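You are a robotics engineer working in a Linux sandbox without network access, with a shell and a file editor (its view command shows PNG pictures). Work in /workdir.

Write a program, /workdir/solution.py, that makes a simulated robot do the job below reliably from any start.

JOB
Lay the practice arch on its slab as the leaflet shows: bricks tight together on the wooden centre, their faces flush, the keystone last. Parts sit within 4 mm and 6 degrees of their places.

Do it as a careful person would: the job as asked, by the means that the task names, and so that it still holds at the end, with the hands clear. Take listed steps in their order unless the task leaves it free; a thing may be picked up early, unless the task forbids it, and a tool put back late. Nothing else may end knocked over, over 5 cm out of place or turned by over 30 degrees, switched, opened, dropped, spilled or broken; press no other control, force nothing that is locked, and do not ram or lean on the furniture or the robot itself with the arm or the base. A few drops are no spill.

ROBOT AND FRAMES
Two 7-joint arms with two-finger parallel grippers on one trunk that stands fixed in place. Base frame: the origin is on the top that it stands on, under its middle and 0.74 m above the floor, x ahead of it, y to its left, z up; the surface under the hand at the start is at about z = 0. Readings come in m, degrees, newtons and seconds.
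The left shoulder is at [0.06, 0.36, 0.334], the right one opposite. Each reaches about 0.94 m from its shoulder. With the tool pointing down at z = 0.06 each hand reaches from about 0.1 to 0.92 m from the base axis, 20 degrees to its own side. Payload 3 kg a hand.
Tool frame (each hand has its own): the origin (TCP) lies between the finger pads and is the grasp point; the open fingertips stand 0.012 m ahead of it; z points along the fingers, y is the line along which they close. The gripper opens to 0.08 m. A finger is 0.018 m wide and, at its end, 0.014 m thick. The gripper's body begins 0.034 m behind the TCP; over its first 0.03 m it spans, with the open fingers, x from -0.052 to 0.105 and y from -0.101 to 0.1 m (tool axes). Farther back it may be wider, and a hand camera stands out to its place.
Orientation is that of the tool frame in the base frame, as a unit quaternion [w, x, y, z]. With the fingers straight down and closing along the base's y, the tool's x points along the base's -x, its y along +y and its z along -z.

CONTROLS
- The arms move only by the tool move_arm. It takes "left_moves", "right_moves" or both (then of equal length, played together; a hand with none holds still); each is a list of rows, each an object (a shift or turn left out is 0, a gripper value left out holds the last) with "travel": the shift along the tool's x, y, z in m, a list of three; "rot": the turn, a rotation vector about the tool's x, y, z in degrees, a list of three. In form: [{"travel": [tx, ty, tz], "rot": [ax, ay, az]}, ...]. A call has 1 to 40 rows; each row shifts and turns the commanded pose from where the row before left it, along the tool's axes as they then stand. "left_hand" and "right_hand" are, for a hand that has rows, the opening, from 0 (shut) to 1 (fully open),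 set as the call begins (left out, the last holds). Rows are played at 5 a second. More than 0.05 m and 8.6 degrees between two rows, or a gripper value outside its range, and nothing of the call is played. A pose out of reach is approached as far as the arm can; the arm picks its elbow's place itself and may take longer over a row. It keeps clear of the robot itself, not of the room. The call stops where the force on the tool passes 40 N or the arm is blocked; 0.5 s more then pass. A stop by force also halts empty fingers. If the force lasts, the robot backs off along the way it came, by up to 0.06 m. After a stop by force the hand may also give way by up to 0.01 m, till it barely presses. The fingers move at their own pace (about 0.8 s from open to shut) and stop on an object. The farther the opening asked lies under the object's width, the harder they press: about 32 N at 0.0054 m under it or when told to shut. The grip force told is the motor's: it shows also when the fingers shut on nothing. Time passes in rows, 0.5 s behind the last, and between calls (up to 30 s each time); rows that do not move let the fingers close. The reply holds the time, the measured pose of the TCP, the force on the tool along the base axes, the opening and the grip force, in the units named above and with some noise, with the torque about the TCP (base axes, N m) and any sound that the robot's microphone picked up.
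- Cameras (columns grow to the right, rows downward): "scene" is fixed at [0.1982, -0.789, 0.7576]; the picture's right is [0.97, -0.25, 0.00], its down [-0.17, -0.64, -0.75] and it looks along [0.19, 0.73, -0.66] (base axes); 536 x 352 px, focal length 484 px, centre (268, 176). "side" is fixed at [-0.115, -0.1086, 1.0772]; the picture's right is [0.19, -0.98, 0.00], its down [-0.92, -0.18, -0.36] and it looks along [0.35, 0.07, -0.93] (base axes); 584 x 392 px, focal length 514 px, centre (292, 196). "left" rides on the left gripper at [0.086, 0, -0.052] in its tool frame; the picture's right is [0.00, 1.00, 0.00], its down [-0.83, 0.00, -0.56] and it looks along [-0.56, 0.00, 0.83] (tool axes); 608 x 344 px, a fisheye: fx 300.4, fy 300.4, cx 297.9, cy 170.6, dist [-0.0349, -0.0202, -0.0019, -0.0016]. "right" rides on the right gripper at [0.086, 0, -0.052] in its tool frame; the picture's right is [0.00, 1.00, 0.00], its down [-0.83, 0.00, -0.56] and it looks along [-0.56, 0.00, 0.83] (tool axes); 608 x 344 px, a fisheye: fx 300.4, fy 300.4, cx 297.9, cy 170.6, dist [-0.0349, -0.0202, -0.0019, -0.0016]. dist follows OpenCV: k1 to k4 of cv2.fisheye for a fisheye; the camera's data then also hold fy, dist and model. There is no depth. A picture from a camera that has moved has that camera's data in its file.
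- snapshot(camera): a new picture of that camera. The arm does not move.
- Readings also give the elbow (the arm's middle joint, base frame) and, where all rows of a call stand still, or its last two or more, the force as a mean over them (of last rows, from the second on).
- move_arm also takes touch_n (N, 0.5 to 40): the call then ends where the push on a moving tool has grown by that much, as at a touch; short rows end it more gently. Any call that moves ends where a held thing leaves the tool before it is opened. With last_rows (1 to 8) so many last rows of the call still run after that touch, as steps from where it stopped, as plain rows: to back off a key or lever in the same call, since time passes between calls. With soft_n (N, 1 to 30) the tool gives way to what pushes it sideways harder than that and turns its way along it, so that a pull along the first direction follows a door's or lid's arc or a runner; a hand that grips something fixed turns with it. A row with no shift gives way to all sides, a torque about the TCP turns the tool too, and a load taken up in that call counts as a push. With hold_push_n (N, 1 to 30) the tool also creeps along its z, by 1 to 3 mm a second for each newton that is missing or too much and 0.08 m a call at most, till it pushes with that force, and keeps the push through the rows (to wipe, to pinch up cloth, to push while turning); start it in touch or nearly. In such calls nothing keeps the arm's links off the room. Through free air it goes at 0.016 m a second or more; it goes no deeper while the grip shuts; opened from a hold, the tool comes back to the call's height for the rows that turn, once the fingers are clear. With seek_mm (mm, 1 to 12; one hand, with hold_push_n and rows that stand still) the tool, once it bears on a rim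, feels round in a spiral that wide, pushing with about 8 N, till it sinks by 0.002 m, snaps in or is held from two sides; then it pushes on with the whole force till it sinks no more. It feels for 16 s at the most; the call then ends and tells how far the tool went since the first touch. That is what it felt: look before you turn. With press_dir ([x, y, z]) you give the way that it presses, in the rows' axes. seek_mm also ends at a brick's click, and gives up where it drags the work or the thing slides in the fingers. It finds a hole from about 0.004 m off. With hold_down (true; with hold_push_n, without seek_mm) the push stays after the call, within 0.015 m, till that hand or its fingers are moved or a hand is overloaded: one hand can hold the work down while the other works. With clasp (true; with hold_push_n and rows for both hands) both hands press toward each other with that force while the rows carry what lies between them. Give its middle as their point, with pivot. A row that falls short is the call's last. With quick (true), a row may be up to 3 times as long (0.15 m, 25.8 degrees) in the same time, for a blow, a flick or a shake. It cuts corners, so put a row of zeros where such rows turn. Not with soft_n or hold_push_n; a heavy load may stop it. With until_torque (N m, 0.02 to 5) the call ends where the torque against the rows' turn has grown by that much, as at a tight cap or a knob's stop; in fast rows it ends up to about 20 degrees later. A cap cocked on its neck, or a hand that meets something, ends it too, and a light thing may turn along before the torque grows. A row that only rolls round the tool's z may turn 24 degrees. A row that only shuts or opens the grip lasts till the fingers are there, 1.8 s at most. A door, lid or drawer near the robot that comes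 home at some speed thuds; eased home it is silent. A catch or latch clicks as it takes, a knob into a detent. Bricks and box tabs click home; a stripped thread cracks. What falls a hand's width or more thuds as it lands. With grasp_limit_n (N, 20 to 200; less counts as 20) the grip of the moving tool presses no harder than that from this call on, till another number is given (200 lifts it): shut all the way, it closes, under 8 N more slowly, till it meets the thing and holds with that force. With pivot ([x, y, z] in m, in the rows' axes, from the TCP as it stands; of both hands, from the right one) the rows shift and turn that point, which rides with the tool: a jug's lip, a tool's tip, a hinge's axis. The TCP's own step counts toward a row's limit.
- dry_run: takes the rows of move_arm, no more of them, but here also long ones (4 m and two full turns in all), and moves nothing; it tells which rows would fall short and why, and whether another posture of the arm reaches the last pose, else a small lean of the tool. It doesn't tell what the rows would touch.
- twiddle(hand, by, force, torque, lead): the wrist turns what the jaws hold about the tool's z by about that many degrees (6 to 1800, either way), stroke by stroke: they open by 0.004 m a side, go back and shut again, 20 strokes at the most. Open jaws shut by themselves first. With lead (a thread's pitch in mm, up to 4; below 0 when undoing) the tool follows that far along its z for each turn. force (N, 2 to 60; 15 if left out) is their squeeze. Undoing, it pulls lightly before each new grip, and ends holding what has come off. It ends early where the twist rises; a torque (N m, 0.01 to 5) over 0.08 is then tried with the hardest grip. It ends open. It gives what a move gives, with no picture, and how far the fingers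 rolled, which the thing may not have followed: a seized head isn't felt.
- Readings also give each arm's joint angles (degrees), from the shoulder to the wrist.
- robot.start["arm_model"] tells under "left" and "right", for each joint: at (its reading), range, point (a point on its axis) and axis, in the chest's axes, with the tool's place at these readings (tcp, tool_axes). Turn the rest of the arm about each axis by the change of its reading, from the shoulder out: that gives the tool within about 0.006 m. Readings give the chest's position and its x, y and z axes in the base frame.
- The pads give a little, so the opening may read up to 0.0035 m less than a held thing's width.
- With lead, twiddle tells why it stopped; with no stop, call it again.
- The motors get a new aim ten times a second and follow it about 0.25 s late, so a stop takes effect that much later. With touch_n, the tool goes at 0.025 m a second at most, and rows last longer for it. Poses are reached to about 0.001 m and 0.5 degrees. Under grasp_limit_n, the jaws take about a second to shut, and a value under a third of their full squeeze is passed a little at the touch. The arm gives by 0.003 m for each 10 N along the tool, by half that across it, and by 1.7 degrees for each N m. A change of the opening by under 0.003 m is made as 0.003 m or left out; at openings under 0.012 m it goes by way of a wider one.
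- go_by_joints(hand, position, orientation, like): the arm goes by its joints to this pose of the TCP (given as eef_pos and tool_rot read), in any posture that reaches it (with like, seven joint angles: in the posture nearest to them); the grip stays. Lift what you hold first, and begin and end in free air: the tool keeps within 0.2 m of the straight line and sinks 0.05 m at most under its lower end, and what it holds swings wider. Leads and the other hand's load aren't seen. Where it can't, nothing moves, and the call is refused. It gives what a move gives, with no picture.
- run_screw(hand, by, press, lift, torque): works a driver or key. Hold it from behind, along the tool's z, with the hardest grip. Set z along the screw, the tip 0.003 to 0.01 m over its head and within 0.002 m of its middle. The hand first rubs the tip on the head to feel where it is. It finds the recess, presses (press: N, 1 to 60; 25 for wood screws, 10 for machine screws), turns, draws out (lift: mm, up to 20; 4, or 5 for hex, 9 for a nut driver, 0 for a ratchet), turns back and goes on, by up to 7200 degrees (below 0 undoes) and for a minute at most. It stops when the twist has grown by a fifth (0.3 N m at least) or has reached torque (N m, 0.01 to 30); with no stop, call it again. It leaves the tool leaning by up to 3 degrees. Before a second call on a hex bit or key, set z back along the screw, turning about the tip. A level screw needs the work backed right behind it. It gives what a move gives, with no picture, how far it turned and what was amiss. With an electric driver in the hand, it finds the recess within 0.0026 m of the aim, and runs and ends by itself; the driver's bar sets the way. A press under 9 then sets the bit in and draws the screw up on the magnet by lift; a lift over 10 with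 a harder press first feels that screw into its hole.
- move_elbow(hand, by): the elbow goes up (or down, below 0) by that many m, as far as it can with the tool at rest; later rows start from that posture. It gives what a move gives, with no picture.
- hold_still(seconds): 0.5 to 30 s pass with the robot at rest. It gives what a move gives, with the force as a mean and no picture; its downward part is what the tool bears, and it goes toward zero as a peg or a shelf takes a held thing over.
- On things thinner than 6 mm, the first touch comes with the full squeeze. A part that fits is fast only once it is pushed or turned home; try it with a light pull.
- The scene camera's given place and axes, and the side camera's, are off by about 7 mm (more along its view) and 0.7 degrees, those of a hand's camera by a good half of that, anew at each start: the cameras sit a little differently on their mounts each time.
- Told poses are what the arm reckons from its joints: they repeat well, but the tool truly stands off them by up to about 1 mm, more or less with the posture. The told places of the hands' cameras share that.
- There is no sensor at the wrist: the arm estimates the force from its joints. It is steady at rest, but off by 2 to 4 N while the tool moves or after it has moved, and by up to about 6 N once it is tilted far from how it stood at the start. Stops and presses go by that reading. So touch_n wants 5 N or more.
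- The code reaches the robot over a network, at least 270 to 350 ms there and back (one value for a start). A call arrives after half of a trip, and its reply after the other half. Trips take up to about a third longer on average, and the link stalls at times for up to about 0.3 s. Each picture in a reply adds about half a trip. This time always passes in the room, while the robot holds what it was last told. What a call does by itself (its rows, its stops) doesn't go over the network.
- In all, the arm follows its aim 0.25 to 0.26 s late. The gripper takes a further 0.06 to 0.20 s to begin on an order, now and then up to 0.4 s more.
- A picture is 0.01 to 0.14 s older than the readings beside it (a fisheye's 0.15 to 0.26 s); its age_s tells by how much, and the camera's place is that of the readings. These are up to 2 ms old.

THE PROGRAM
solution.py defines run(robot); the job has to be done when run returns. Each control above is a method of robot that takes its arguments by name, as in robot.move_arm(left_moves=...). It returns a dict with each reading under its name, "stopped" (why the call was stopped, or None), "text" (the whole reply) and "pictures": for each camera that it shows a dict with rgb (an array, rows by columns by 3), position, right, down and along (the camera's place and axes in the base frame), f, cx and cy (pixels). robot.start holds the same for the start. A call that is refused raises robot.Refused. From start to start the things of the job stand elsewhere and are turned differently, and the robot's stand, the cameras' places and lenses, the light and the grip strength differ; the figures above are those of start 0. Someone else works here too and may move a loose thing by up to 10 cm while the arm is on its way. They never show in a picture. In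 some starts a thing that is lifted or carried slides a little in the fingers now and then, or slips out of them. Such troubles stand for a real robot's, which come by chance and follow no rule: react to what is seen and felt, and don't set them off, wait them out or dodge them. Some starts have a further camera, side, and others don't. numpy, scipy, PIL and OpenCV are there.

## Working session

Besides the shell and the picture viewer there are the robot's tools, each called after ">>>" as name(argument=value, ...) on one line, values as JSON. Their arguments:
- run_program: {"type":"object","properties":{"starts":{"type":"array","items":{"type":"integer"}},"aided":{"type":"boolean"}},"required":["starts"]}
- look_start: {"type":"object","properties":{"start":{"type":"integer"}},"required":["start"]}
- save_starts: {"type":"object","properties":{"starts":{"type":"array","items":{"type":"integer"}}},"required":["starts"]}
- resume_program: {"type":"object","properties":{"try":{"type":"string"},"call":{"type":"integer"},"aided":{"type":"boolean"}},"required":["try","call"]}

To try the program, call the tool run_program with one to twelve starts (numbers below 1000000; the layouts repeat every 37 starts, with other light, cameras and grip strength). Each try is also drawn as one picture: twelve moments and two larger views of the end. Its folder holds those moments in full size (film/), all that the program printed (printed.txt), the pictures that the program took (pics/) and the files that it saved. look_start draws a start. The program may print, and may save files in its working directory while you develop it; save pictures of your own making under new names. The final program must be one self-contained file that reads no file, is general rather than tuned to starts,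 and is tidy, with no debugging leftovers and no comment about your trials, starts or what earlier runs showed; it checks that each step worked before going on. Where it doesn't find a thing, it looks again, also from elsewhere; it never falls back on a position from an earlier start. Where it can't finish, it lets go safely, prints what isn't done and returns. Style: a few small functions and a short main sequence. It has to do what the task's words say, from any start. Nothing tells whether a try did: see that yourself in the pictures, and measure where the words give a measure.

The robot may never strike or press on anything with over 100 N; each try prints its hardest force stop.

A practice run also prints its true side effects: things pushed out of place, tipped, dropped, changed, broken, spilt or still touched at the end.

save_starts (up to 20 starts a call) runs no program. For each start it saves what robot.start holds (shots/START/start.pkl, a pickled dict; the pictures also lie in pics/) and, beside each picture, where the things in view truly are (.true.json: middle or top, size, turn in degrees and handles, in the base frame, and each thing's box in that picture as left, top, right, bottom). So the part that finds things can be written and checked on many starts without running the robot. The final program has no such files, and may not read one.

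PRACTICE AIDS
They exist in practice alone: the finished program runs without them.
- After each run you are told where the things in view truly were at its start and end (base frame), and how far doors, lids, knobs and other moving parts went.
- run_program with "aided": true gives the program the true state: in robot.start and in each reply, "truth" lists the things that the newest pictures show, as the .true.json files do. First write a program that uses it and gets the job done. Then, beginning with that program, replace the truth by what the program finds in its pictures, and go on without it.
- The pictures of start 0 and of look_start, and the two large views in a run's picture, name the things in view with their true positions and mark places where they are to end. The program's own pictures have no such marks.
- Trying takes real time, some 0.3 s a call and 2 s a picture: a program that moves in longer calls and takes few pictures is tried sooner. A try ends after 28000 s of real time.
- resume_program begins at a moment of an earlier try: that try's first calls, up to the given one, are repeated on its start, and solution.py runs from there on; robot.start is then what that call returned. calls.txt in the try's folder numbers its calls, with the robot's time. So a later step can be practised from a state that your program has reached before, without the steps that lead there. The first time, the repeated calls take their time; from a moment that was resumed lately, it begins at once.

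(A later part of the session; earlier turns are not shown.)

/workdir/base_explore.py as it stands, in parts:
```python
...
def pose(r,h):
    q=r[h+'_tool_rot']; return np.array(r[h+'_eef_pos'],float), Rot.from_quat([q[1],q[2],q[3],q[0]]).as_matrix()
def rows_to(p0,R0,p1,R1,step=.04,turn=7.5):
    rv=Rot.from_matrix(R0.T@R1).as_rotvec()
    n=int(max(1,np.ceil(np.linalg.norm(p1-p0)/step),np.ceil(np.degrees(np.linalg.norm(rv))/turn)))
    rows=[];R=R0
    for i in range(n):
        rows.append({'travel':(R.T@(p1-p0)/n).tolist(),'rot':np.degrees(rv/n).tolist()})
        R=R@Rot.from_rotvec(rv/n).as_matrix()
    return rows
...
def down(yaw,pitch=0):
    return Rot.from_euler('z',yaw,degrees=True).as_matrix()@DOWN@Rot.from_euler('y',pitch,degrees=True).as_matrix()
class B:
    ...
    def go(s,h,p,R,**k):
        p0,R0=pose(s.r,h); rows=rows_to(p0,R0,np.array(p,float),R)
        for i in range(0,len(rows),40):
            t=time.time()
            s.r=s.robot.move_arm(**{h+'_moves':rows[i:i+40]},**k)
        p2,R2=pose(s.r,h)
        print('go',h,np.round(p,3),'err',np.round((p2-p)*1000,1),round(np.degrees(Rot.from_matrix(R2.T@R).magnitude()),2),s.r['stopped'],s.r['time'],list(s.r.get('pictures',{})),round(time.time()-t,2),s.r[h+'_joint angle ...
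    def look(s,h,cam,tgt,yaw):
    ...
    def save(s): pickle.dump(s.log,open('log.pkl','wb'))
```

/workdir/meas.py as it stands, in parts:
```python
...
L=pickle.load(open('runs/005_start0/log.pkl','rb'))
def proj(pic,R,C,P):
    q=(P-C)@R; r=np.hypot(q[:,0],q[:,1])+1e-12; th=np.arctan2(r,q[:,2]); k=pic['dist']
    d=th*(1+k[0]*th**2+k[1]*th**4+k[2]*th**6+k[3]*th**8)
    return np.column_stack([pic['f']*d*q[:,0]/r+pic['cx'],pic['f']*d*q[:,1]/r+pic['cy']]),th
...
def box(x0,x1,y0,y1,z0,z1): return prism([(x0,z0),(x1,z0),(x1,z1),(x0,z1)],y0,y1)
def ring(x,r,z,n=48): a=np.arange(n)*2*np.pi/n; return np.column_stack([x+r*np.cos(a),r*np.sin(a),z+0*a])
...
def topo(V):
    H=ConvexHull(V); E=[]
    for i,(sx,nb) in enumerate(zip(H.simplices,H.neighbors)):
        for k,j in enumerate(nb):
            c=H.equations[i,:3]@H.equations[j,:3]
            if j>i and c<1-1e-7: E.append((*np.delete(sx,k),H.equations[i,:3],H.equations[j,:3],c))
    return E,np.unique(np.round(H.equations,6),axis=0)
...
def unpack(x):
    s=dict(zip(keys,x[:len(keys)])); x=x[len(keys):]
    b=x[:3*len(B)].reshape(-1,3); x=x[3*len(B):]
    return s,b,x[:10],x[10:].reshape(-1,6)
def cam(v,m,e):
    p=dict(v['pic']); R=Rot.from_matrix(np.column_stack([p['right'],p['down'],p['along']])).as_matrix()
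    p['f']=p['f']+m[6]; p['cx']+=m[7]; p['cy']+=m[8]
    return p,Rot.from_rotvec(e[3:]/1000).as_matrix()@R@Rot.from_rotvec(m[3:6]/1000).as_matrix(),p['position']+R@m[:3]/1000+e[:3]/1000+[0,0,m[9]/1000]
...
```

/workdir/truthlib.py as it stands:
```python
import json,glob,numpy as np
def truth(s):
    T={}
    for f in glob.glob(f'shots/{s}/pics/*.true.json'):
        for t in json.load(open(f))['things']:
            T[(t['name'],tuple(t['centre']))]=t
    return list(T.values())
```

View /workdir/v/a.png

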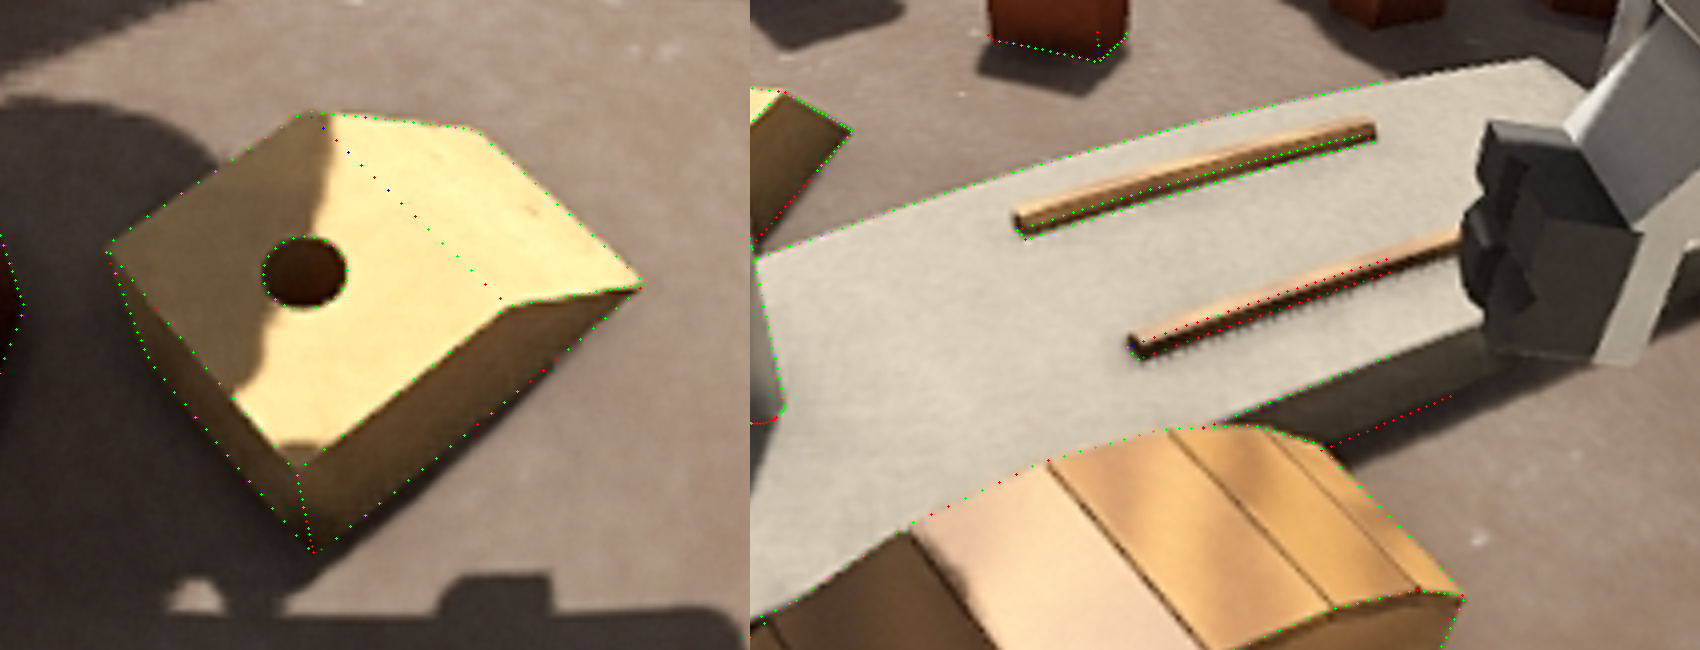

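```bash
cd /workdir; cat base_explore.py > solution.py; cat >> solution.py <<'E'
def run(robot):
    h='left'
    p,R=pose(robot.start,h)
    c=robot.start['pictures'][h]
    def campose(c): return np.array(c['position']),Rot.from_matrix(np.column_stack([c['right'],c['down'],c['along']])).as_matrix()
    pc,Rc=campose(c); mp=R.T@(pc-p); mR=R.T@Rc
    seq=[([.45,.1,.33],down(0)),([.45,.1,.33],down(0)),([.45,.1,.33],down(0)),([.45,.1,.28],down(0)),([.45,.1,.279],down(0)),([.45,.101,.279],down(0)),([.451,.101,.279],down(0)),([.35,.1,.25],down(-90)),([.35,.1,.25],down(-90)),([.35,.1,.2],down(-90)),([.35,.1,.15],down(-90)),([.35,.1,.2],down(-90)),([.35,-.1,.2],down(-90,20)),([.35,-.1,.15],down(-90,20)),([.35,.1,.2],down(-90)),([.45,.1,.33],down(0))]
    for k,(p1,R1) in enumerate(seq):
        p1=np.array(p1)
        r=robot.move_arm(left_moves=rows_to(p,R,p1,R1)); p,R=p1,R1
        out=[]
        for j in range(2):
            pt,Rt=pose(r,h); out+=['told',np.round((pt-p)*1000,1),np.degrees(Rot.from_matrix(Rt@R.T).as_rotvec()).round(2)]
            if j==0: r=robot.hold_still(seconds=.5)
        pc,Rc=campose(robot.snapshot(camera=h)['pictures'][h]); Rt=Rc@mR.T; pt=pc-Rt@mp
        print(k,*out,'cam',np.round((pt-p)*1000,1),np.degrees(Rot.from_matrix(Rt@R.T).as_rotvec()).round(2),r['left_wrist_force'])
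    for t in ([0,-.5,0],[.3,.3,0],[.4,-.1,.2],[.25,-.4,.25],[0,0,.4]):
        print(robot.dry_run(left_moves=[{'travel':t}]))
    for t in (100,-100,260,-260):
        print(robot.dry_run(left_moves=[{'rot':[0,0,t/2]}]*2))
    print(robot.dry_run(left_moves=[{'rot':[0,0,10]}]*2))
    print(r['text'])
E
```

```text
(no output)
```

>>> run_program(starts=[0])

```text
start 0: the program ran to its end; ended at 55 s after 58 calls; force stops 0; side effects: none; picture: runs/006_start0/film.png
truly, at the start (base frame, m): arch slab middle [0.328, 0.003, 0.045], turned -91.0 degrees; arch centre middle [0.43, -0.122, 0.034], turned -87.0 degrees; pier brick middle [0.589, 0.314, 0.017], turned 80.0 degrees; skewback middle [0.108, 0.225, 0.019], turned -83.0 degrees; pier brick middle [0.489, -0.279, 0.017], turned -103.0 degrees; skewback middle [0.193, -0.101, 0.019], turned -49.0 degrees; arch brick middle [0.159, 0.039, 0.028], turned -56.0 degrees; arch brick middle [0.188, 0.183, 0.028], turned 3.0 degrees; arch brick middle [0.201, 0.303, 0.028], turned 158.0 degrees; arch brick middle [0.21, -0.187, 0.028], turned 78.0 degrees; arch brick middle [0.408, -0.298, 0.028], turned 49.0 degrees; arch brick middle [0.082, -0.211, 0.028], turned 142.0 degrees; keystone middle [0.467, -0.367, 0.036], turned 94.0 degrees; leaflet middle [0.622, 0.007, 0.133], turned -88.0 degrees
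truly, at the end (base frame, m): arch slab middle [0.337, -0.05, 0.045], turned -91.0 degrees; arch centre middle [0.43, -0.122, 0.034], turned -87.0 degrees; pier brick middle [0.589, 0.314, 0.017], turned 80.0 degrees; skewback middle [0.108, 0.225, 0.019], turned -83.0 degrees; pier brick middle [0.489, -0.279, 0.017], turned -103.0 degrees; skewback middle [0.193, -0.101, 0.019], turned -49.0 degrees; arch brick middle [0.159, 0.039, 0.028], turned -56.0 degrees; arch brick middle [0.188, 0.183, 0.028], turned 3.0 degrees; arch brick middle [0.201, 0.303, 0.028], turned 158.0 degrees; arch brick middle [0.21, -0.187, 0.028], turned 78.0 degrees; arch brick middle [0.408, -0.298, 0.028], turned 49.0 degrees; arch brick middle [0.082, -0.211, 0.028], turned 142.0 degrees; keystone middle [0.467, -0.367, 0.036], turned 94.0 degrees; leaflet middle [0.622, 0.007, 0.133], turned -88.0 degrees
': "left hand would fall short: row 1 (row 1: the arm would meet the robot's body; short by 0.059 m and 0.0 degrees; no clear posture reaches the last pose from here)", 'left hand would fall short': "row 1 (row 1: the arm would meet the robot's body; short by 0.059 m and 0.0 degrees; no clear posture reaches the last pose from here)", 'pictures': {}}
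{'stopped': None, 'text': 'left hand would fall short: row 1 (row 1: the arm would meet the other arm; short by 0.049 m and 0.0 degrees; no clear posture reaches the last pose from here; it does with the tool turned by [-21.0, 21.0, 0.0] degrees about the base axes)', 'left hand would fall short': 'row 1 (row 1: the arm would meet the other arm; short by 0.049 m and 0.0 degrees; no clear posture reaches the last pose from here; it does with the tool turned by [-21.0, 21.0, 0.0] degrees about the base axes)', 'pictures': {}}
{'stopped': None, 'text': 'every row is in reach', 'every row is in reach': '', 'pictures': {}}
{'stopped': None, 'text': 'every row is in reach', 'every row is in reach': '', 'pictures': {}}
{'stopped': None, 'text': 'every row is in reach', 'every row is in reach': '', 'pictures': {}}
{'stopped': None, 'text': 'every row is in reach', 'every row is in reach': '', 'pictures': {}}
{'stopped': None, 'text': "left hand would fall short: row 2 (row 2: the arm would meet the robot's body; short by 0.0 m and 132.0 degrees; another posture of the arm reaches the last pose)", 'left hand would fall short': "row 2 (row 2: the arm would meet the robot's body; short by 0.0 m and 132.0 degrees; another posture of the arm reaches the last pose)", 'pictures': {}}
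{'stopped': None, 'text': 'every row is in reach', 'every row is in reach': '', 'pictures': {}}
time: 51.6
left_eef_pos: [0.4502, 0.1001, 0.3297]
left_tool_rot: [0.001, 0.0, 1.0, 0.0]
left_wrist_force: [1.4, 1.3, -0.4]
left_mean force: [1.44, 1.34, -0.39]
left_moment: [-0.22, 0.22, -0.03]
left_width: 0.08
left_grasp_force: 0.1
left_joint angles: [35.4, -13.3, -1.6, 133.8, -0.5, 59.4, 34.1]
left_elbow: [0.0669, 0.358, 0.661]
right_eef_pos: [0.5595, -0.3684, 0.3269]
right_tool_rot: [0.0, 0.0, 1.0, 0.0]
right_wrist_force: [-1.3, -2.1, 2.6]
right_mean force: [-1.32, -2.08, 2.5]
right_moment: [0.13, -0.17, 0.02]
right_width: 0.08
right_grasp_force: 0.0
right_joint angles: [-1.9, -7.8, 1.0, 128.3, 0.2, 59.5, -1.1]
right_elbow: [0.0991, -0.3599, 0.658]
chest position: [0.0, 0.0001, 0.334]
chest axes: [[1.0, 0.0, 0.0], [0.0, 1.0, 0.0], [0.0, 0.0, 1.0]]
```

```bash
cd /workdir; cat runs/006_start0/printed.txt | cut -c1-420 | head -28; python3 - <<'E'
from truthlib import truth
import numpy as np
# finger-zone clearance for each part in each layout
def rect(t,n=40):
    a=np.radians(t['yaw']);u=np.array([np.cos(a),np.sin(a)]);v=np.array([-u[1],u[0]])
    g=np.stack(np.meshgrid(np.linspace(-.5,.5,n),np.linspace(-.5,.5,n)),-1).reshape(-1,2)
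    return np.array(t['centre'][:2])+g[:,:1]*u*t['size'][0]+g[:,1:]*v*t['size'][1]
out=[];gaps=[]
for s in range(37):
    T=truth(s)
    assert all(abs(t['foot_top_z'][0])<.0011 for t in T),s
    for t in T:
        if t['name'] not in('arch centre','pier brick','skewback','arch brick','keystone'): continue
        a=np.radians(t['yaw']);Rm=np.array([[np.cos(a),-np.sin(a)],[np.sin(a),np.cos(a)]])
        for o in T:
            if o is t: continue
            q=(rect(o,80)-t['centre'][:2])@Rm
            m=abs(q[:,0])<.014
            if m.any(): out.append((round(abs(q[m,1]).min()-.023,3),s,t['name'],o['name']))
            gaps.append((np.hypot(*np.maximum(abs(q)-np.array(t['size'][:2])/2,0).T).min().round(3),s,t['name'],o['name']))
print([(float(a),*b) for a,*b in sorted(out)[:14]]); print([(float(a),*b) for a,*b in sorted(gaps)[:10]])
E
```

```text
0 told [-0.3  0.3  0. ] [-0.11 -0.23  0.11] told [0.1 0.1 0. ] [0. 0. 0.] cam [ 0.5  0.1 -0. ] [-0.02  0.01 -0.  ] [1.3, 0.5, 0.0]
1 told [0.1 0.2 0. ] [0. 0. 0.] told [0.1 0.2 0. ] [0. 0. 0.] cam [ 0.5  0.1 -0. ] [-0.02  0.   -0.  ] [1.4, 0.5, 0.0]
2 told [0.1 0.2 0. ] [0. 0. 0.] told [0.1 0.2 0. ] [0. 0. 0.] cam [ 0.5  0.1 -0. ] [-0.02  0.   -0.  ] [1.5, 0.5, 0.0]
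3 told [ 0.1 -0.1  0.2] [0. 0. 0.] told [0.  0.  0.5] [0. 0. 0.] cam [ 0.4 -0.1  0.7] [-0.01 -0.01 -0.02] [-0.5, 2.2, 0.0]
4 told [-0.2  0.2  0.3] [0. 0. 0.] told [-0.2  0.2  0.4] [0. 0. 0.] cam [0.4 0.1 0.3] [-0.03 -0.    0.01] [-0.8, 1.9, -0.3]
5 told [-0.9  0.2  0.3] [0. 0. 0.] told [-0.9  0.1  0.4] [0. 0. 0.] cam [-0.4  0.2  0.4] [-0.02  0.01 -0.01] [-0.3, 1.9, -0.5]
6 told [-0.7 -0.1  0.5] [0. 0. 0.] told [-0.7 -0.2  0.5] [0. 0. 0.] cam [-0.5 -0.   0.4] [-0.02  0.01 -0.  ] [-0.4, 1.7, -1.5]
7 told [-0.2 -0.3  0.2] [ 0.  0. -0.] told [-0.1 -0.3  0.3] [0.   0.   0.16] cam [ 0.3 -0.9  0.2] [-0.03 -0.06  0.17] [3.6, 1.6, -0.7]
8 told [-0.1 -0.3  0.4] [0.   0.   0.16] told [-0.1 -0.3  0.4] [0.   0.   0.16] cam [ 0.3 -0.9  0.3] [-0.04 -0.06  0.17] [3.7, 1.6, -0.8]
9 told [ 0.2 -0.6  0.7] [0.   0.   0.16] told [ 0.  -0.5  0.8] [0.   0.   0.16] cam [ 0.2 -1.2  0.9] [-0.04 -0.08  0.16] [1.2, 1.9, 0.8]
10 told [-0.2 -0.6  0.7] [0.   0.   0.16] told [-0.3 -0.4 -0.1] [0.   0.   0.16] cam [ 0.1 -1.2  0. ] [-0.03 -0.09  0.17] [1.5, 2.6, 1.4]
11 told [-0.5 -0.5  0.4] [ 0.08 -0.08  0.16] told [-0.5 -0.6  0.3] [0.   0.   0.16] cam [-0.3 -1.3  0.3] [-0.04 -0.06  0.17] [2.9, 1.3, -1.4]
12 told [-0.6 -0.2 -0.5] [0.19 0.12 0.27] told [-0.3  0.   0. ] [-0.05  0.07  0.09] cam [ 0.2 -0.9 -0.1] [-0.13  0.14  0.13] [0.3, 3.7, 1.0]
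13 told [ 0.3 -0.4 -0.2] [0.03 0.15 0.11] told [ 0.2 -0.2 -0.1] [-0.05  0.07  0.09] cam [ 0.4 -1.1 -0.1] [-0.12  0.11  0.11] [1.6, 0.4, 0.9]
14 told [-0.7  0.1 -0.3] [-0.24 -0.08 -0.16] told [-0.6 -0.1 -0.2] [ 0.   -0.16 -0.08] cam [-0.3 -0.7  0.1] [-0.12 -0.11 -0.12] [2.8, 0.4, 0.0]
15 told [ 0.1  0.2 -0.4] [ 0.   -0.11  0.  ] told [ 0.2  0.1 -0.3] [ 0.   -0.11  0.  ] cam [ 0.3 -0.1  0. ] [-0.02 -0.14 -0.05] [1.4, 1.3, -0.4]
{'stopped': None, 'text': 'left hand would fall short: row 1 (row 1: the arm would meet the other arm; short by 0.209 m and 0.0 degrees; no clear posture reaches the last pose from here)', 'left hand would fall short': 'row 1 (row 1: the arm would meet the other arm; short by 0.209 m and 0.0 degrees; no clear posture reaches the last pose from here)', 'pictures': {}}
{'stopped': None, 'text': "left hand would fall short: row 1 (row 1: the arm would meet the robot's body; short by 0.081 m and 0.0 degrees; no clear posture reaches the last pose from here; it does with the tool turned by [-11.0, 11.0, 0.0] degrees about the base axes)", 'left hand would fall short': "row 1 (row 1: the arm would meet the robot's body; short by 0.081 m and 0.0 degrees; no clear posture reaches the las
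{'stopped': None, 'text': "left hand would fall short: row 1 (row 1: the arm would meet the robot's body; short by 0.059 m and 0.0 degrees; no clear posture reaches the last pose from here)", 'left hand would fall short': "row 1 (row 1: the arm would meet the robot's body; short by 0.059 m and 0.0 degrees; no clear posture reaches the last pose from here)", 'pictures': {}}
{'stopped': None, 'text': 'left hand would fall short: row 1 (row 1: the arm would meet the other arm; short by 0.049 m and 0.0 degrees; no clear posture reaches the last pose from here; it does with the tool turned by [-21.0, 21.0, 0.0] degrees about the base axes)', 'left hand would fall short': 'row 1 (row 1: the arm would meet the other arm; short by 0.049 m and 0.0 degrees; no clear posture reaches the last pose
{'stopped': None, 'text': 'every row is in reach', 'every row is in reach': '', 'pictures': {}}
{'stopped': None, 'text': 'every row is in reach', 'every row is in reach': '', 'pictures': {}}
{'stopped': None, 'text': 'every row is in reach', 'every row is in reach': '', 'pictures': {}}
{'stopped': None, 'text': 'every row is in reach', 'every row is in reach': '', 'pictures': {}}
{'stopped': None, 'text': "left hand would fall short: row 2 (row 2: the arm would meet the robot's body; short by 0.0 m and 132.0 degrees; another posture of the arm reaches the last pose)", 'left hand would fall short': "row 2 (row 2: the arm would meet the robot's body; short by 0.0 m and 132.0 degrees; another posture of the arm reaches the last pose)", 'pictures': {}}
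{'stopped': None, 'text': 'every row is in reach', 'every row is in reach': '', 'pictures': {}}
time: 51.6
left_eef_pos: [0.4502, 0.1001, 0.3297]
[(0.021, 17, 'keystone', 'arch brick'), (0.021, 22, 'arch centre', 'leaflet'), (0.021, 27, 'arch brick', 'arch slab'), (0.022, 1, 'arch brick', 'arch brick'), (0.022, 18, 'arch centre', 'arch slab'), (0.022, 33, 'arch centre', 'arch slab'), (0.023, 30, 'arch centre', 'arch slab'), (0.023, 36, 'skewback', 'arch slab'), (0.024, 25, 'arch brick', 'pier brick'), (0.024, 34, 'arch centre', 'leaflet'), (0.025, 18, 'arch centre', 'leaflet'), (0.025, 18, 'keystone', 'arch slab'), (0.025, 25, 'arch centre', 'leaflet'), (0.025, 25, 'pier brick', 'arch brick')]
[(0.014, 26, 'keystone', 'skewback'), (0.014, 26, 'skewback', 'keystone'), (0.016, 34, 'skewback', 'filling collar'), (0.017, 16, 'keystone', 'arch slab'), (0.017, 26, 'keystone', 'leaflet'), (0.017, 30, 'pier brick', 'skewback'), (0.017, 30, 'skewback', 'pier brick'), (0.017, 31, 'arch brick', 'arch centre'), (0.017, 31, 'arch centre', 'arch brick'), (0.018, 2, 'arch brick', 'arch slab')]
```

```bash
cd /workdir; cat > handfit.py <<'E'
from meas import *
x=np.load('meas.npy'); s,b,m,e=unpack(x)
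def hand(w):
    S=[np.array([[i*xx,y,z] for i in(1,-1) for y in(-.102,.101) for xx,z in((.021,-.034),(.032,-.09),(.032,-.112))]),
       box(-.052,-.02,-.018,.018,-.095,-.045),
       box(.078,.108,-.013,.013,-.078,-.043), np.vstack([box(.08,.1,-.006,.006,-.075,-.06),box(.02,.03,-.006,.006,-.105,-.09)]),
       np.vstack([ring(0,.046,-.1,8),ring(0,.046,-.26,8)]), box(-.03,.03,0,.09,-.15,-.11)]
    for k in(1,-1): S.append(np.array([[i*.0105,k*(w/2+t),z] for i in(1,-1) for t,z in((0,.012),(.014,.012),(.016,-.008),(.027,-.026),(.027,-.036),(0,-.036))]))
    return S
out=[]
for k in(27,29,31,32):
    l=L[k]; p,R,C=cam(l,m,np.zeros(6)); q=l['reading']['left_tool_rot']; Rt=Rot.from_quat([*q[1:],q[0]]).as_matrix(); pt=np.array(l['reading']['left_eef_pos'])
    z=4; im=cv2.resize(p['rgb'][...,::-1],None,fx=z,fy=z,interpolation=cv2.INTER_CUBIC)
    for V in hand(l['reading']['left_width']):
        for i,j,*_ in topo(V)[0]:
            P=np.linspace(V[i],V[j],10)@Rt.T+pt
            cv2.polylines(im,[((proj(p,R,C,P)[0]+.5)*z).astype(np.int32)],False,(0,255,0),1)
    out.append(im[::-1,::-1][300:1150,750:1750])
cv2.imwrite('v/a.png',np.vstack([np.hstack(out[:2]),np.hstack(out[2:])]))
E
python3 handfit.py
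```

```text
(no output)
```

View /workdir/v/a.png

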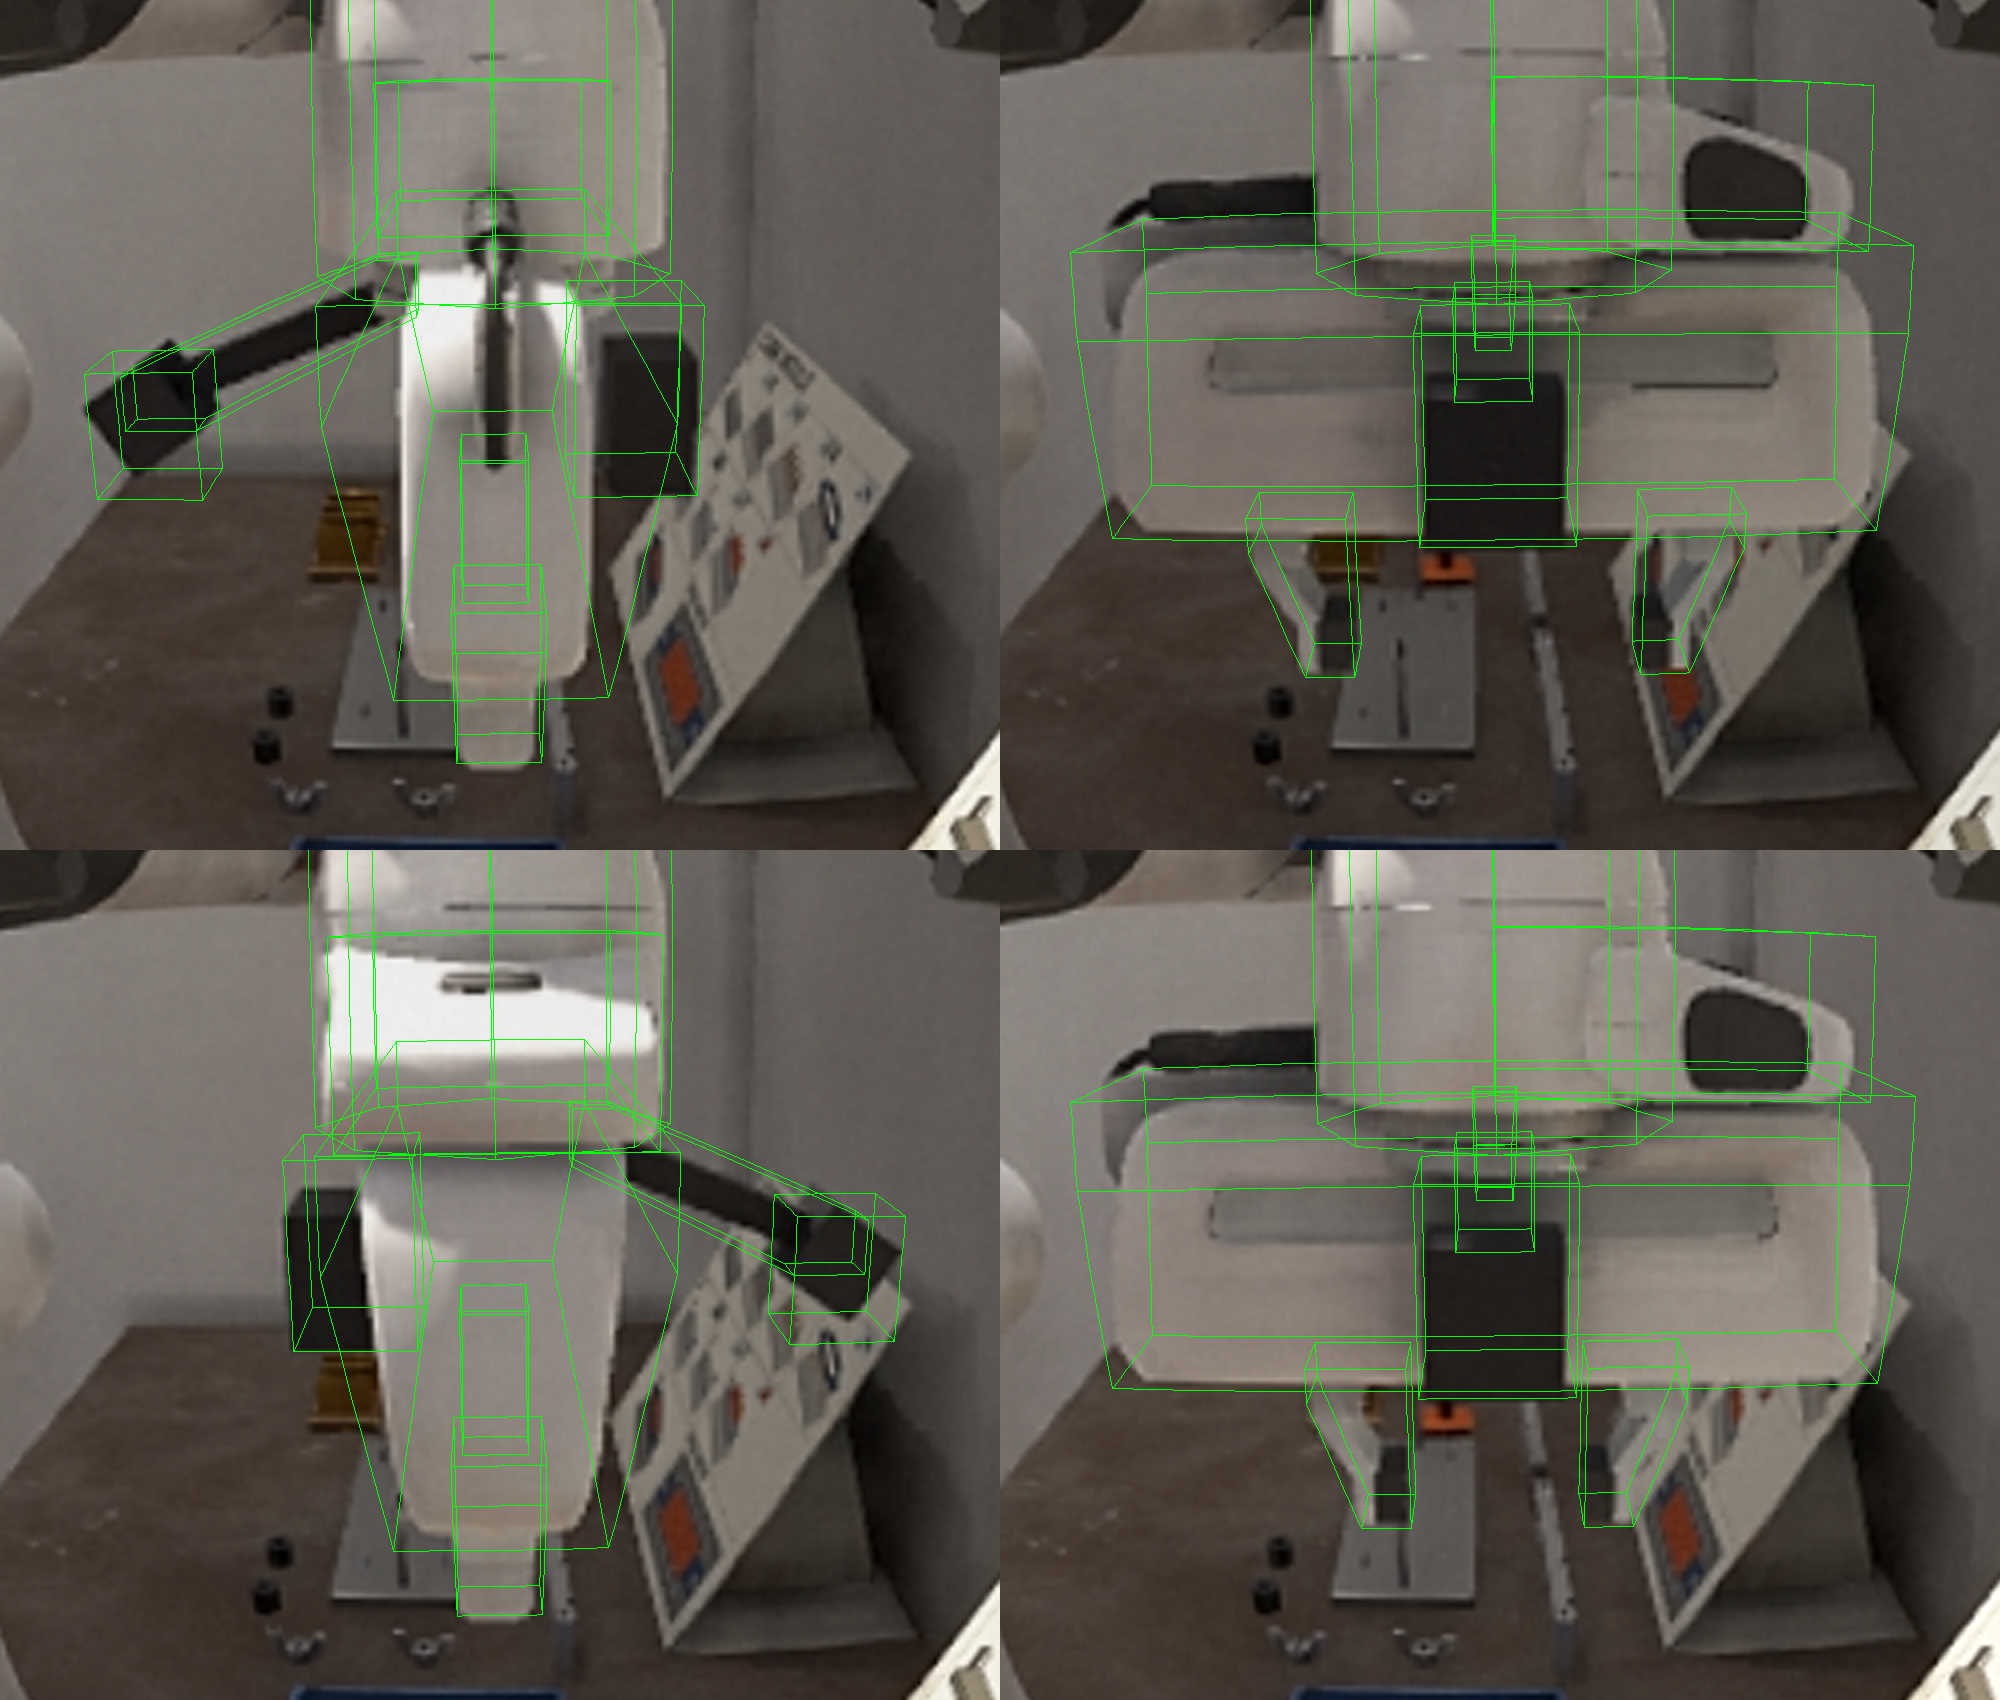

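```bash
cd /workdir; cat base_explore.py > solution.py; cat >> solution.py <<'E'
def run(robot):
    b=B(robot)
    for h in('left','right'):
        p,R=pose(b.r,h); b.go(h,[min(p[0],.48),p[1],.38],R)
    for h,s in(('left',1),('right',-1)):
        b.go(h,[.40,s*.6,.38],down(0))
    for h,s in(('left',1),('right',-1)):
        b.look(h,[.42,s*.55,.45],[.45,s*.58,0],0)
        b.look(h,[.42,s*.55,.40],[.22,s*.62,0],-s*130)
        b.look(h,[.40,s*.33,.45],[.38,s*.25,0],-s*90)
        b.look(h,[.42,s*.12,.40],[.2,s*.1,0],-s*170)
        b.look(h,[.42,s*.08,.45],[.47,s*.08,0],-s*15)
        b.go(h,[.35,s*.6,.38],down(-s*30))
    b.save()
E
```

```text
(no output)
```

>>> run_program(starts=[0,1,2,3,4,5,6,7,8,13,17,23])

```text
start 0: the program ran to its end; ended at 70 s after 36 calls; force stops 0; side effects: none; picture: runs/007_start0/film.png
truly, at the start (base frame, m): arch slab middle [0.328, 0.003, 0.045], turned -91.0 degrees; arch centre middle [0.43, -0.122, 0.034], turned -87.0 degrees; pier brick middle [0.589, 0.314, 0.017], turned 80.0 degrees; skewback middle [0.108, 0.225, 0.019], turned -83.0 degrees; pier brick middle [0.489, -0.279, 0.017], turned -103.0 degrees; skewback middle [0.193, -0.101, 0.019], turned -49.0 degrees; arch brick middle [0.159, 0.039, 0.028], turned -56.0 degrees; arch brick middle [0.188, 0.183, 0.028], turned 3.0 degrees; arch brick middle [0.201, 0.303, 0.028], turned 158.0 degrees; arch brick middle [0.21, -0.187, 0.028], turned 78.0 degrees; arch brick middle [0.408, -0.298, 0.028], turned 49.0 degrees; arch brick middle [0.082, -0.211, 0.028], turned 142.0 degrees; keystone middle [0.467, -0.367, 0.036], turned 94.0 degrees; leaflet middle [0.622, 0.007, 0.133], turned -88.0 degrees
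truly, at the end (base frame, m): arch slab middle [0.328, 0.003, 0.045], turned -91.0 degrees; arch centre middle [0.43, -0.122, 0.034], turned -87.0 degrees; pier brick middle [0.589, 0.314, 0.017], turned 80.0 degrees; skewback middle [0.108, 0.225, 0.019], turned -83.0 degrees; pier brick middle [0.489, -0.279, 0.017], turned -103.0 degrees; skewback middle [0.193, -0.101, 0.019], turned -49.0 degrees; arch brick middle [0.159, 0.039, 0.028], turned -56.0 degrees; arch brick middle [0.188, 0.183, 0.028], turned 3.0 degrees; arch brick middle [0.201, 0.303, 0.028], turned 158.0 degrees; arch brick middle [0.21, -0.187, 0.028], turned 78.0 degrees; arch brick middle [0.408, -0.298, 0.028], turned 49.0 degrees; arch brick middle [0.082, -0.211, 0.028], turned 142.0 degrees; keystone middle [0.467, -0.367, 0.036], turned 94.0 degrees; mould wall middle [0.467, 0.59, 0.025], turned 92.0 degrees; wing nut middle [0.372, 0.505, 0.012], turned -10.0 degrees; spacer middle [0.247, 0.575, 0.01], turned -90.0 degrees
go left [0.48  0.075 0.38 ] err [-0.4  0.  -0.5] 0.16 None 1.5 [] 0.96 [37.3, -8.8, -2.9, 121.6, -0.6, 67.1, 34.7]
go right [ 0.48  -0.368  0.38 ] err [-0.7  0.   0.4] 0.23 None 2.9 [] 0.99 [-1.9, -24.5, 0.7, 136.7, 0.3, 67.6, -1.4]
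go left [0.4  0.6  0.38] err [-0.4  0.4  0. ] 0.11 None 6.7 [] 2.54 [14.2, -34.8, -42.1, 136.0, -23.5, 72.9, -15.0]
go right [ 0.4  -0.6   0.38] err [-0.1  0.   0.5] 0.11 None 9.0 [] 1.77 [-13.4, -26.5, -19.2, 136.9, -9.0, 68.7, -27.4]
go left [0.468 0.556 0.362] err [-0.8 -0.1  0.2] 0.14 None 10.9 [] 1.18 [21.9, -0.9, -41.4, 113.0, -13.2, 95.4, -16.0]
snap 0 3.0 None
go left [0.353 0.532 0.327] err [ 0.1 -0.  -0.1] 0.23 None 17.3 [] 3.71 [28.7, -55.0, -37.2, 159.1, -63.0, 84.2, -118.0]
snap 1 3.5 None
go left [0.396 0.272 0.368] err [-0.7 -0.3 -0.3] 0.44 None 21.5 [] 1.98 [40.7, -30.8, -12.6, 142.0, -26.0, 84.1, -54.1]
snap 2 3.19 None
go left [0.34  0.11  0.341] err [ 0.4 -0.3  0.3] 0.13 None 26.2 [] 2.23 [66.8, -34.1, -20.6, 148.4, -18.9, 64.2, -113.5]
snap 3 3.9 None
go left [0.471 0.069 0.364] err [-0.1  0.1 -0.6] 0.25 None 33.1 [] 5.11 [48.4, 8.8, -17.2, 100.7, 8.8, 98.2, 15.6]
snap 4 3.28 None
go left [0.35 0.6  0.38] err [1.8 0.4 0.2] 0.13 None 38.7 [] 3.45 [24.6, -54.4, -49.1, 139.8, -38.1, 84.2, -34.9]
go right [ 0.468 -0.556  0.362] err [-0.4 -1.  -0.2] 0.17 None 41.3 [] 3.42 [-9.0, -0.6, -10.7, 112.9, -13.0, 95.2, -16.5]
snap 5 3.39 None
go right [ 0.353 -0.532  0.327] err [0.1 1.  0.3] 0.32 None 48.4 [] 4.84 [3.5, -45.2, -17.5, 161.1, -50.4, 67.6, -127.2]
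snap 6 3.99 None
go right [ 0.396 -0.272  0.368] err [0.1 0.1 1.4] 0.25 None 52.3 [] 2.29 [12.5, -31.1, 11.5, 143.0, -15.6, 79.2, -64.5]
snap 7 4.99 None
go right [ 0.34  -0.11   0.341] err [-0.9  0.6 -0.3] 0.31 None 57.1 [] 4.37 [41.7, -32.1, 2.3, 149.1, -4.6, 61.5, -125.6]
snap 8 3.72 None
go right [ 0.471 -0.069  0.364] err [0.1 0.1 0.4] 0.15 None 63.8 [] 9.16 [22.8, 8.7, 10.3, 100.4, 5.7, 98.1, 18.5]
snap 9 5.38 None
go right [ 0.35 -0.6   0.38] err [-3.3  0.  -1.4] 0.47 None 69.5 [] 7.39 [-1.8, -39.3, -31.9, 142.7, -20.4, 73.2, -51.0]

start 1: the program ran to its end; ended at 72 s after 36 calls; force stops 0; side effects: none; picture: runs/007_start1/film.png
truly, at the start (base frame, m): arch slab middle [0.364, -0.049, 0.045], turned -88.0 degrees; arch centre middle [0.468, -0.005, 0.034], turned -88.0 degrees; pier brick middle [0.487, 0.291, 0.017], turned 108.0 degrees; skewback middle [0.131, 0.026, 0.019], turned -22.0 degrees; pier brick middle [0.566, -0.304, 0.017], turned -126.0 degrees; skewback middle [0.453, -0.284, 0.019], turned 26.0 degrees; arch brick middle [0.215, 0.135, 0.028], turned 71.0 degrees; arch brick middle [0.344, 0.197, 0.028], turned 81.0 degrees; arch brick middle [0.221, 0.215, 0.028], turned 5.0 degrees; arch brick middle [0.222, -0.074, 0.028], turned -26.0 degrees; arch brick middle [0.24, 0.065, 0.028], turned -175.0 degrees; arch brick middle [0.122, -0.155, 0.028], turned 50.0 degrees; keystone middle [0.221, -0.233, 0.036], turned 4.0 degrees; leaflet middle [0.631, -0.027, 0.133], turned -92.0 degrees; filling collar middle [0.377, 0.41, 0.01], turned 0.0 degrees
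truly, at the end (base frame, m): arch slab middle [0.364, -0.049, 0.045], turned -88.0 degrees; arch centre middle [0.468, -0.005, 0.034], turned -88.0 degrees; pier brick middle [0.487, 0.291, 0.017], turned 108.0 degrees; skewback middle [0.131, 0.026, 0.019], turned -22.0 degrees; pier brick middle [0.566, -0.304, 0.017], turned -126.0 degrees; skewback middle [0.453, -0.284, 0.019], turned 26.0 degrees; arch brick middle [0.215, 0.135, 0.028], turned 71.0 degrees; arch brick middle [0.344, 0.197, 0.028], turned 81.0 degrees; arch brick middle [0.221, 0.215, 0.028], turned 5.0 degrees; arch brick middle [0.222, -0.074, 0.028], turned -26.0 degrees; arch brick middle [0.24, 0.065, 0.028], turned -175.0 degrees; arch brick middle [0.122, -0.155, 0.028], turned 50.0 degrees; keystone middle [0.221, -0.233, 0.036], turned 4.0 degrees; mould wall middle [0.467, 0.59, 0.025], turned 92.0 degrees; wing nut middle [0.372, 0.505, 0.012], turned -10.0 degrees; spacer middle [0.247, 0.575, 0.01], turned -90.0 degrees
go left [0.48 0.17 0.38] err [-0.6  0.   0.5] 0.23 None 1.5 [] 1.15 [17.4, -17.2, 6.4, 130.0, 2.0, 66.9, 22.8]
go right [ 0.48  -0.282  0.38 ] err [-0.3  0.4  0.4] 0.23 None 3.0 [] 1.27 [5.3, -23.2, 4.8, 135.5, 2.0, 67.5, 8.9]
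go left [0.4  0.6  0.38] err [ 0.7 -0.2 -0.3] 0.11 None 6.4 [] 2.63 [-1.8, -28.8, -29.2, 136.7, -14.4, 69.6, -22.7]
go right [ 0.4  -0.6   0.38] err [-0.4 -0.9 -0.4] 0.0 None 9.2 [] 2.54 [-10.1, -27.1, -22.2, 136.9, -10.6, 68.8, -26.2]
go left [0.468 0.556 0.362] err [ 0.1 -0.4 -0. ] 0.11 None 11.1 [] 1.71 [3.3, -0.6, -22.8, 112.8, -13.0, 95.4, -16.4]
snap 0 3.66 None
go left [0.353 0.532 0.327] err [ 0.3 -0.8  0.4] 0.23 None 17.9 [] 4.62 [13.5, -48.0, -25.8, 160.4, -55.8, 73.2, -123.2]
snap 1 2.33 None
go left [0.396 0.272 0.368] err [-0.   0.6  0.2] 0.44 None 22.4 [] 2.17 [22.8, -30.1, 2.5, 142.5, -19.6, 81.0, -60.4]
snap 2 4.59 None
go left [0.34  0.11  0.341] err [ 0.  -0.2 -0.7] 0.55 None 27.6 [] 2.99 [51.3, -32.3, -6.4, 149.1, -10.5, 61.8, -120.8]
snap 3 2.65 None
go left [0.471 0.069 0.364] err [-0.4  0.1  0.2] 0.2 None 34.8 [] 4.46 [32.5, 8.4, 0.0, 100.6, 6.7, 98.1, 17.5]
snap 4 3.01 None
go left [0.35 0.6  0.38] err [-0.7  0.5 -0.1] 0.32 None 40.7 [] 4.54 [10.0, -44.1, -40.5, 141.3, -27.5, 77.1, -44.6]
go right [ 0.468 -0.556  0.362] err [-0.1  0.3  0.5] 0.24 None 42.7 [] 3.52 [-5.4, -0.6, -14.1, 112.8, -13.0, 95.3, -16.3]
snap 5 4.59 None
go right [ 0.353 -0.532  0.327] err [ 0.2 -0.2  0.3] 0.24 None 49.5 [] 8.8 [6.9, -46.2, -20.8, 160.9, -52.4, 69.1, -126.1]
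snap 6 8.7 None
go right [ 0.396 -0.272  0.368] err [-0.7 -0.2  0.1] 0.17 None 53.9 [] 5.21 [16.2, -30.8, 8.3, 143.0, -17.0, 79.7, -63.3]
snap 7 6.38 None
go right [ 0.34  -0.11   0.341] err [ 0.1  0.5 -0.3] 0.17 None 59.1 [] 4.32 [44.4, -31.9, -0.3, 149.0, -6.1, 61.7, -124.2]
snap 8 3.61 None
go right [ 0.471 -0.069  0.364] err [0.4 0.2 0.4] 0.2 None 66.3 [] 6.71 [25.6, 8.5, 7.3, 100.6, 5.9, 97.9, 18.2]
snap 9 1.85 None
go right [ 0.35 -0.6   0.38] err [-0.4 -0.1  0.6] 0.35 None 72.0 [] 4.03 [1.9, -40.4, -34.5, 142.1, -22.6, 74.1, -49.5]

start 2: the program ran to its end; ended at 71 s after 36 calls; force stops 0; side effects: none; picture: runs/007_start2/film.png
truly, at the start (base frame, m): arch slab middle [0.352, -0.032, 0.045], turned -91.0 degrees; arch centre middle [0.465, -0.028, 0.034], turned -83.0 degrees; pier brick middle [0.421, 0.258, 0.017], turned -49.0 degrees; skewback middle [0.188, 0.274, 0.019], turned 51.0 degrees; pier brick middle [0.143, -0.218, 0.017], turned 157.0 degrees; skewback middle [0.475, -0.201, 0.019], turned 26.0 degrees; arch brick middle [0.336, 0.21, 0.028], turned -15.0 degrees; arch brick middle [0.45, 0.155, 0.028], turned -9.0 degrees; arch brick middle [0.208, 0.023, 0.028], turned 110.0 degrees; arch brick middle [0.214, -0.072, 0.028], turned 51.0 degrees; arch brick middle [0.382, -0.445, 0.028], turned -64.0 degrees; arch brick middle [0.31, -0.364, 0.028], turned 105.0 degrees; keystone middle [0.659, -0.205, 0.036], turned -59.0 degrees; leaflet middle [0.63, 0.083, 0.133], turned -90.0 degrees; filling collar middle [0.377, 0.41, 0.01], turned 0.0 degrees; wing nut middle [0.372, 0.505, 0.012], turned -10.0 degrees
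truly, at the end (base frame, m): arch slab middle [0.352, -0.032, 0.045], turned -91.0 degrees; arch centre middle [0.465, -0.028, 0.034], turned -83.0 degrees; pier brick middle [0.421, 0.258, 0.017], turned -49.0 degrees; skewback middle [0.188, 0.274, 0.019], turned 51.0 degrees; pier brick middle [0.143, -0.218, 0.017], turned 157.0 degrees; skewback middle [0.475, -0.201, 0.019], turned 26.0 degrees; arch brick middle [0.336, 0.21, 0.028], turned -15.0 degrees; arch brick middle [0.45, 0.155, 0.028], turned -9.0 degrees; arch brick middle [0.208, 0.023, 0.028], turned 110.0 degrees; arch brick middle [0.214, -0.072, 0.028], turned 51.0 degrees; arch brick middle [0.382, -0.445, 0.028], turned -64.0 degrees; arch brick middle [0.31, -0.364, 0.028], turned 105.0 degrees; keystone middle [0.659, -0.205, 0.036], turned -59.0 degrees; mould wall middle [0.467, 0.59, 0.025], turned 92.0 degrees; wing nut middle [0.372, 0.505, 0.012], turned -10.0 degrees; spacer middle [0.247, 0.575, 0.01], turned -90.0 degrees
go left [0.48  0.279 0.38 ] err [ 0.  -0.3  0.7] 0.23 None 1.3 [] 1.01 [5.7, -23.0, 4.8, 135.2, 1.9, 67.7, 9.3]
go right [ 0.48  -0.228  0.38 ] err [-0.5 -0.2  0. ] 0.11 None 2.5 [] 0.81 [10.6, -20.9, 6.2, 133.4, 2.4, 67.3, 15.5]
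go left [0.4  0.6  0.38] err [0.3 0.  0.6] 0.16 None 5.9 [] 2.22 [-9.8, -27.1, -22.2, 136.8, -10.7, 69.0, -26.0]
go right [ 0.4  -0.6   0.38] err [-0.1 -0.2  0. ] 0.11 None 8.9 [] 2.22 [-7.2, -27.6, -24.6, 136.8, -11.8, 69.2, -25.0]
go left [0.468 0.556 0.362] err [-1.1  1.5 -0.3] 0.29 None 11.5 [] 1.5 [-5.3, -0.7, -14.5, 113.1, -13.0, 95.0, -16.5]
snap 0 1.93 None
go left [0.353 0.532 0.327] err [-0.1  0.2  0.4] 0.2 None 18.0 [] 3.96 [6.9, -46.1, -20.5, 160.9, -52.4, 69.3, -125.9]
snap 1 2.37 None
go left [0.396 0.272 0.368] err [ 0.8 -0.5  0.6] 0.06 None 22.9 [] 2.36 [16.1, -30.5, 8.4, 142.8, -17.1, 79.6, -63.1]
snap 2 2.89 None
go left [0.34  0.11  0.341] err [ 0.3 -0.6 -0.1] 0.39 None 27.7 [] 2.77 [44.3, -32.1, -0.1, 149.2, -6.3, 61.2, -124.0]
snap 3 3.31 None
go left [0.471 0.069 0.364] err [ 0.7 -0.4 -1.3] 0.7 None 34.6 [] 5.38 [25.7, 9.2, 7.3, 100.0, 5.8, 98.6, 18.2]
snap 4 2.91 None
go left [0.35 0.6  0.38] err [-0.6  0.  -2.2] 0.25 None 40.8 [] 4.12 [1.8, -40.1, -34.7, 142.2, -22.3, 74.0, -49.4]
go right [ 0.468 -0.556  0.362] err [ 0.3 -0.4  1. ] 0.11 None 43.4 [] 2.94 [-2.4, -0.4, -17.1, 112.5, -12.9, 95.6, -16.4]
snap 5 3.23 None
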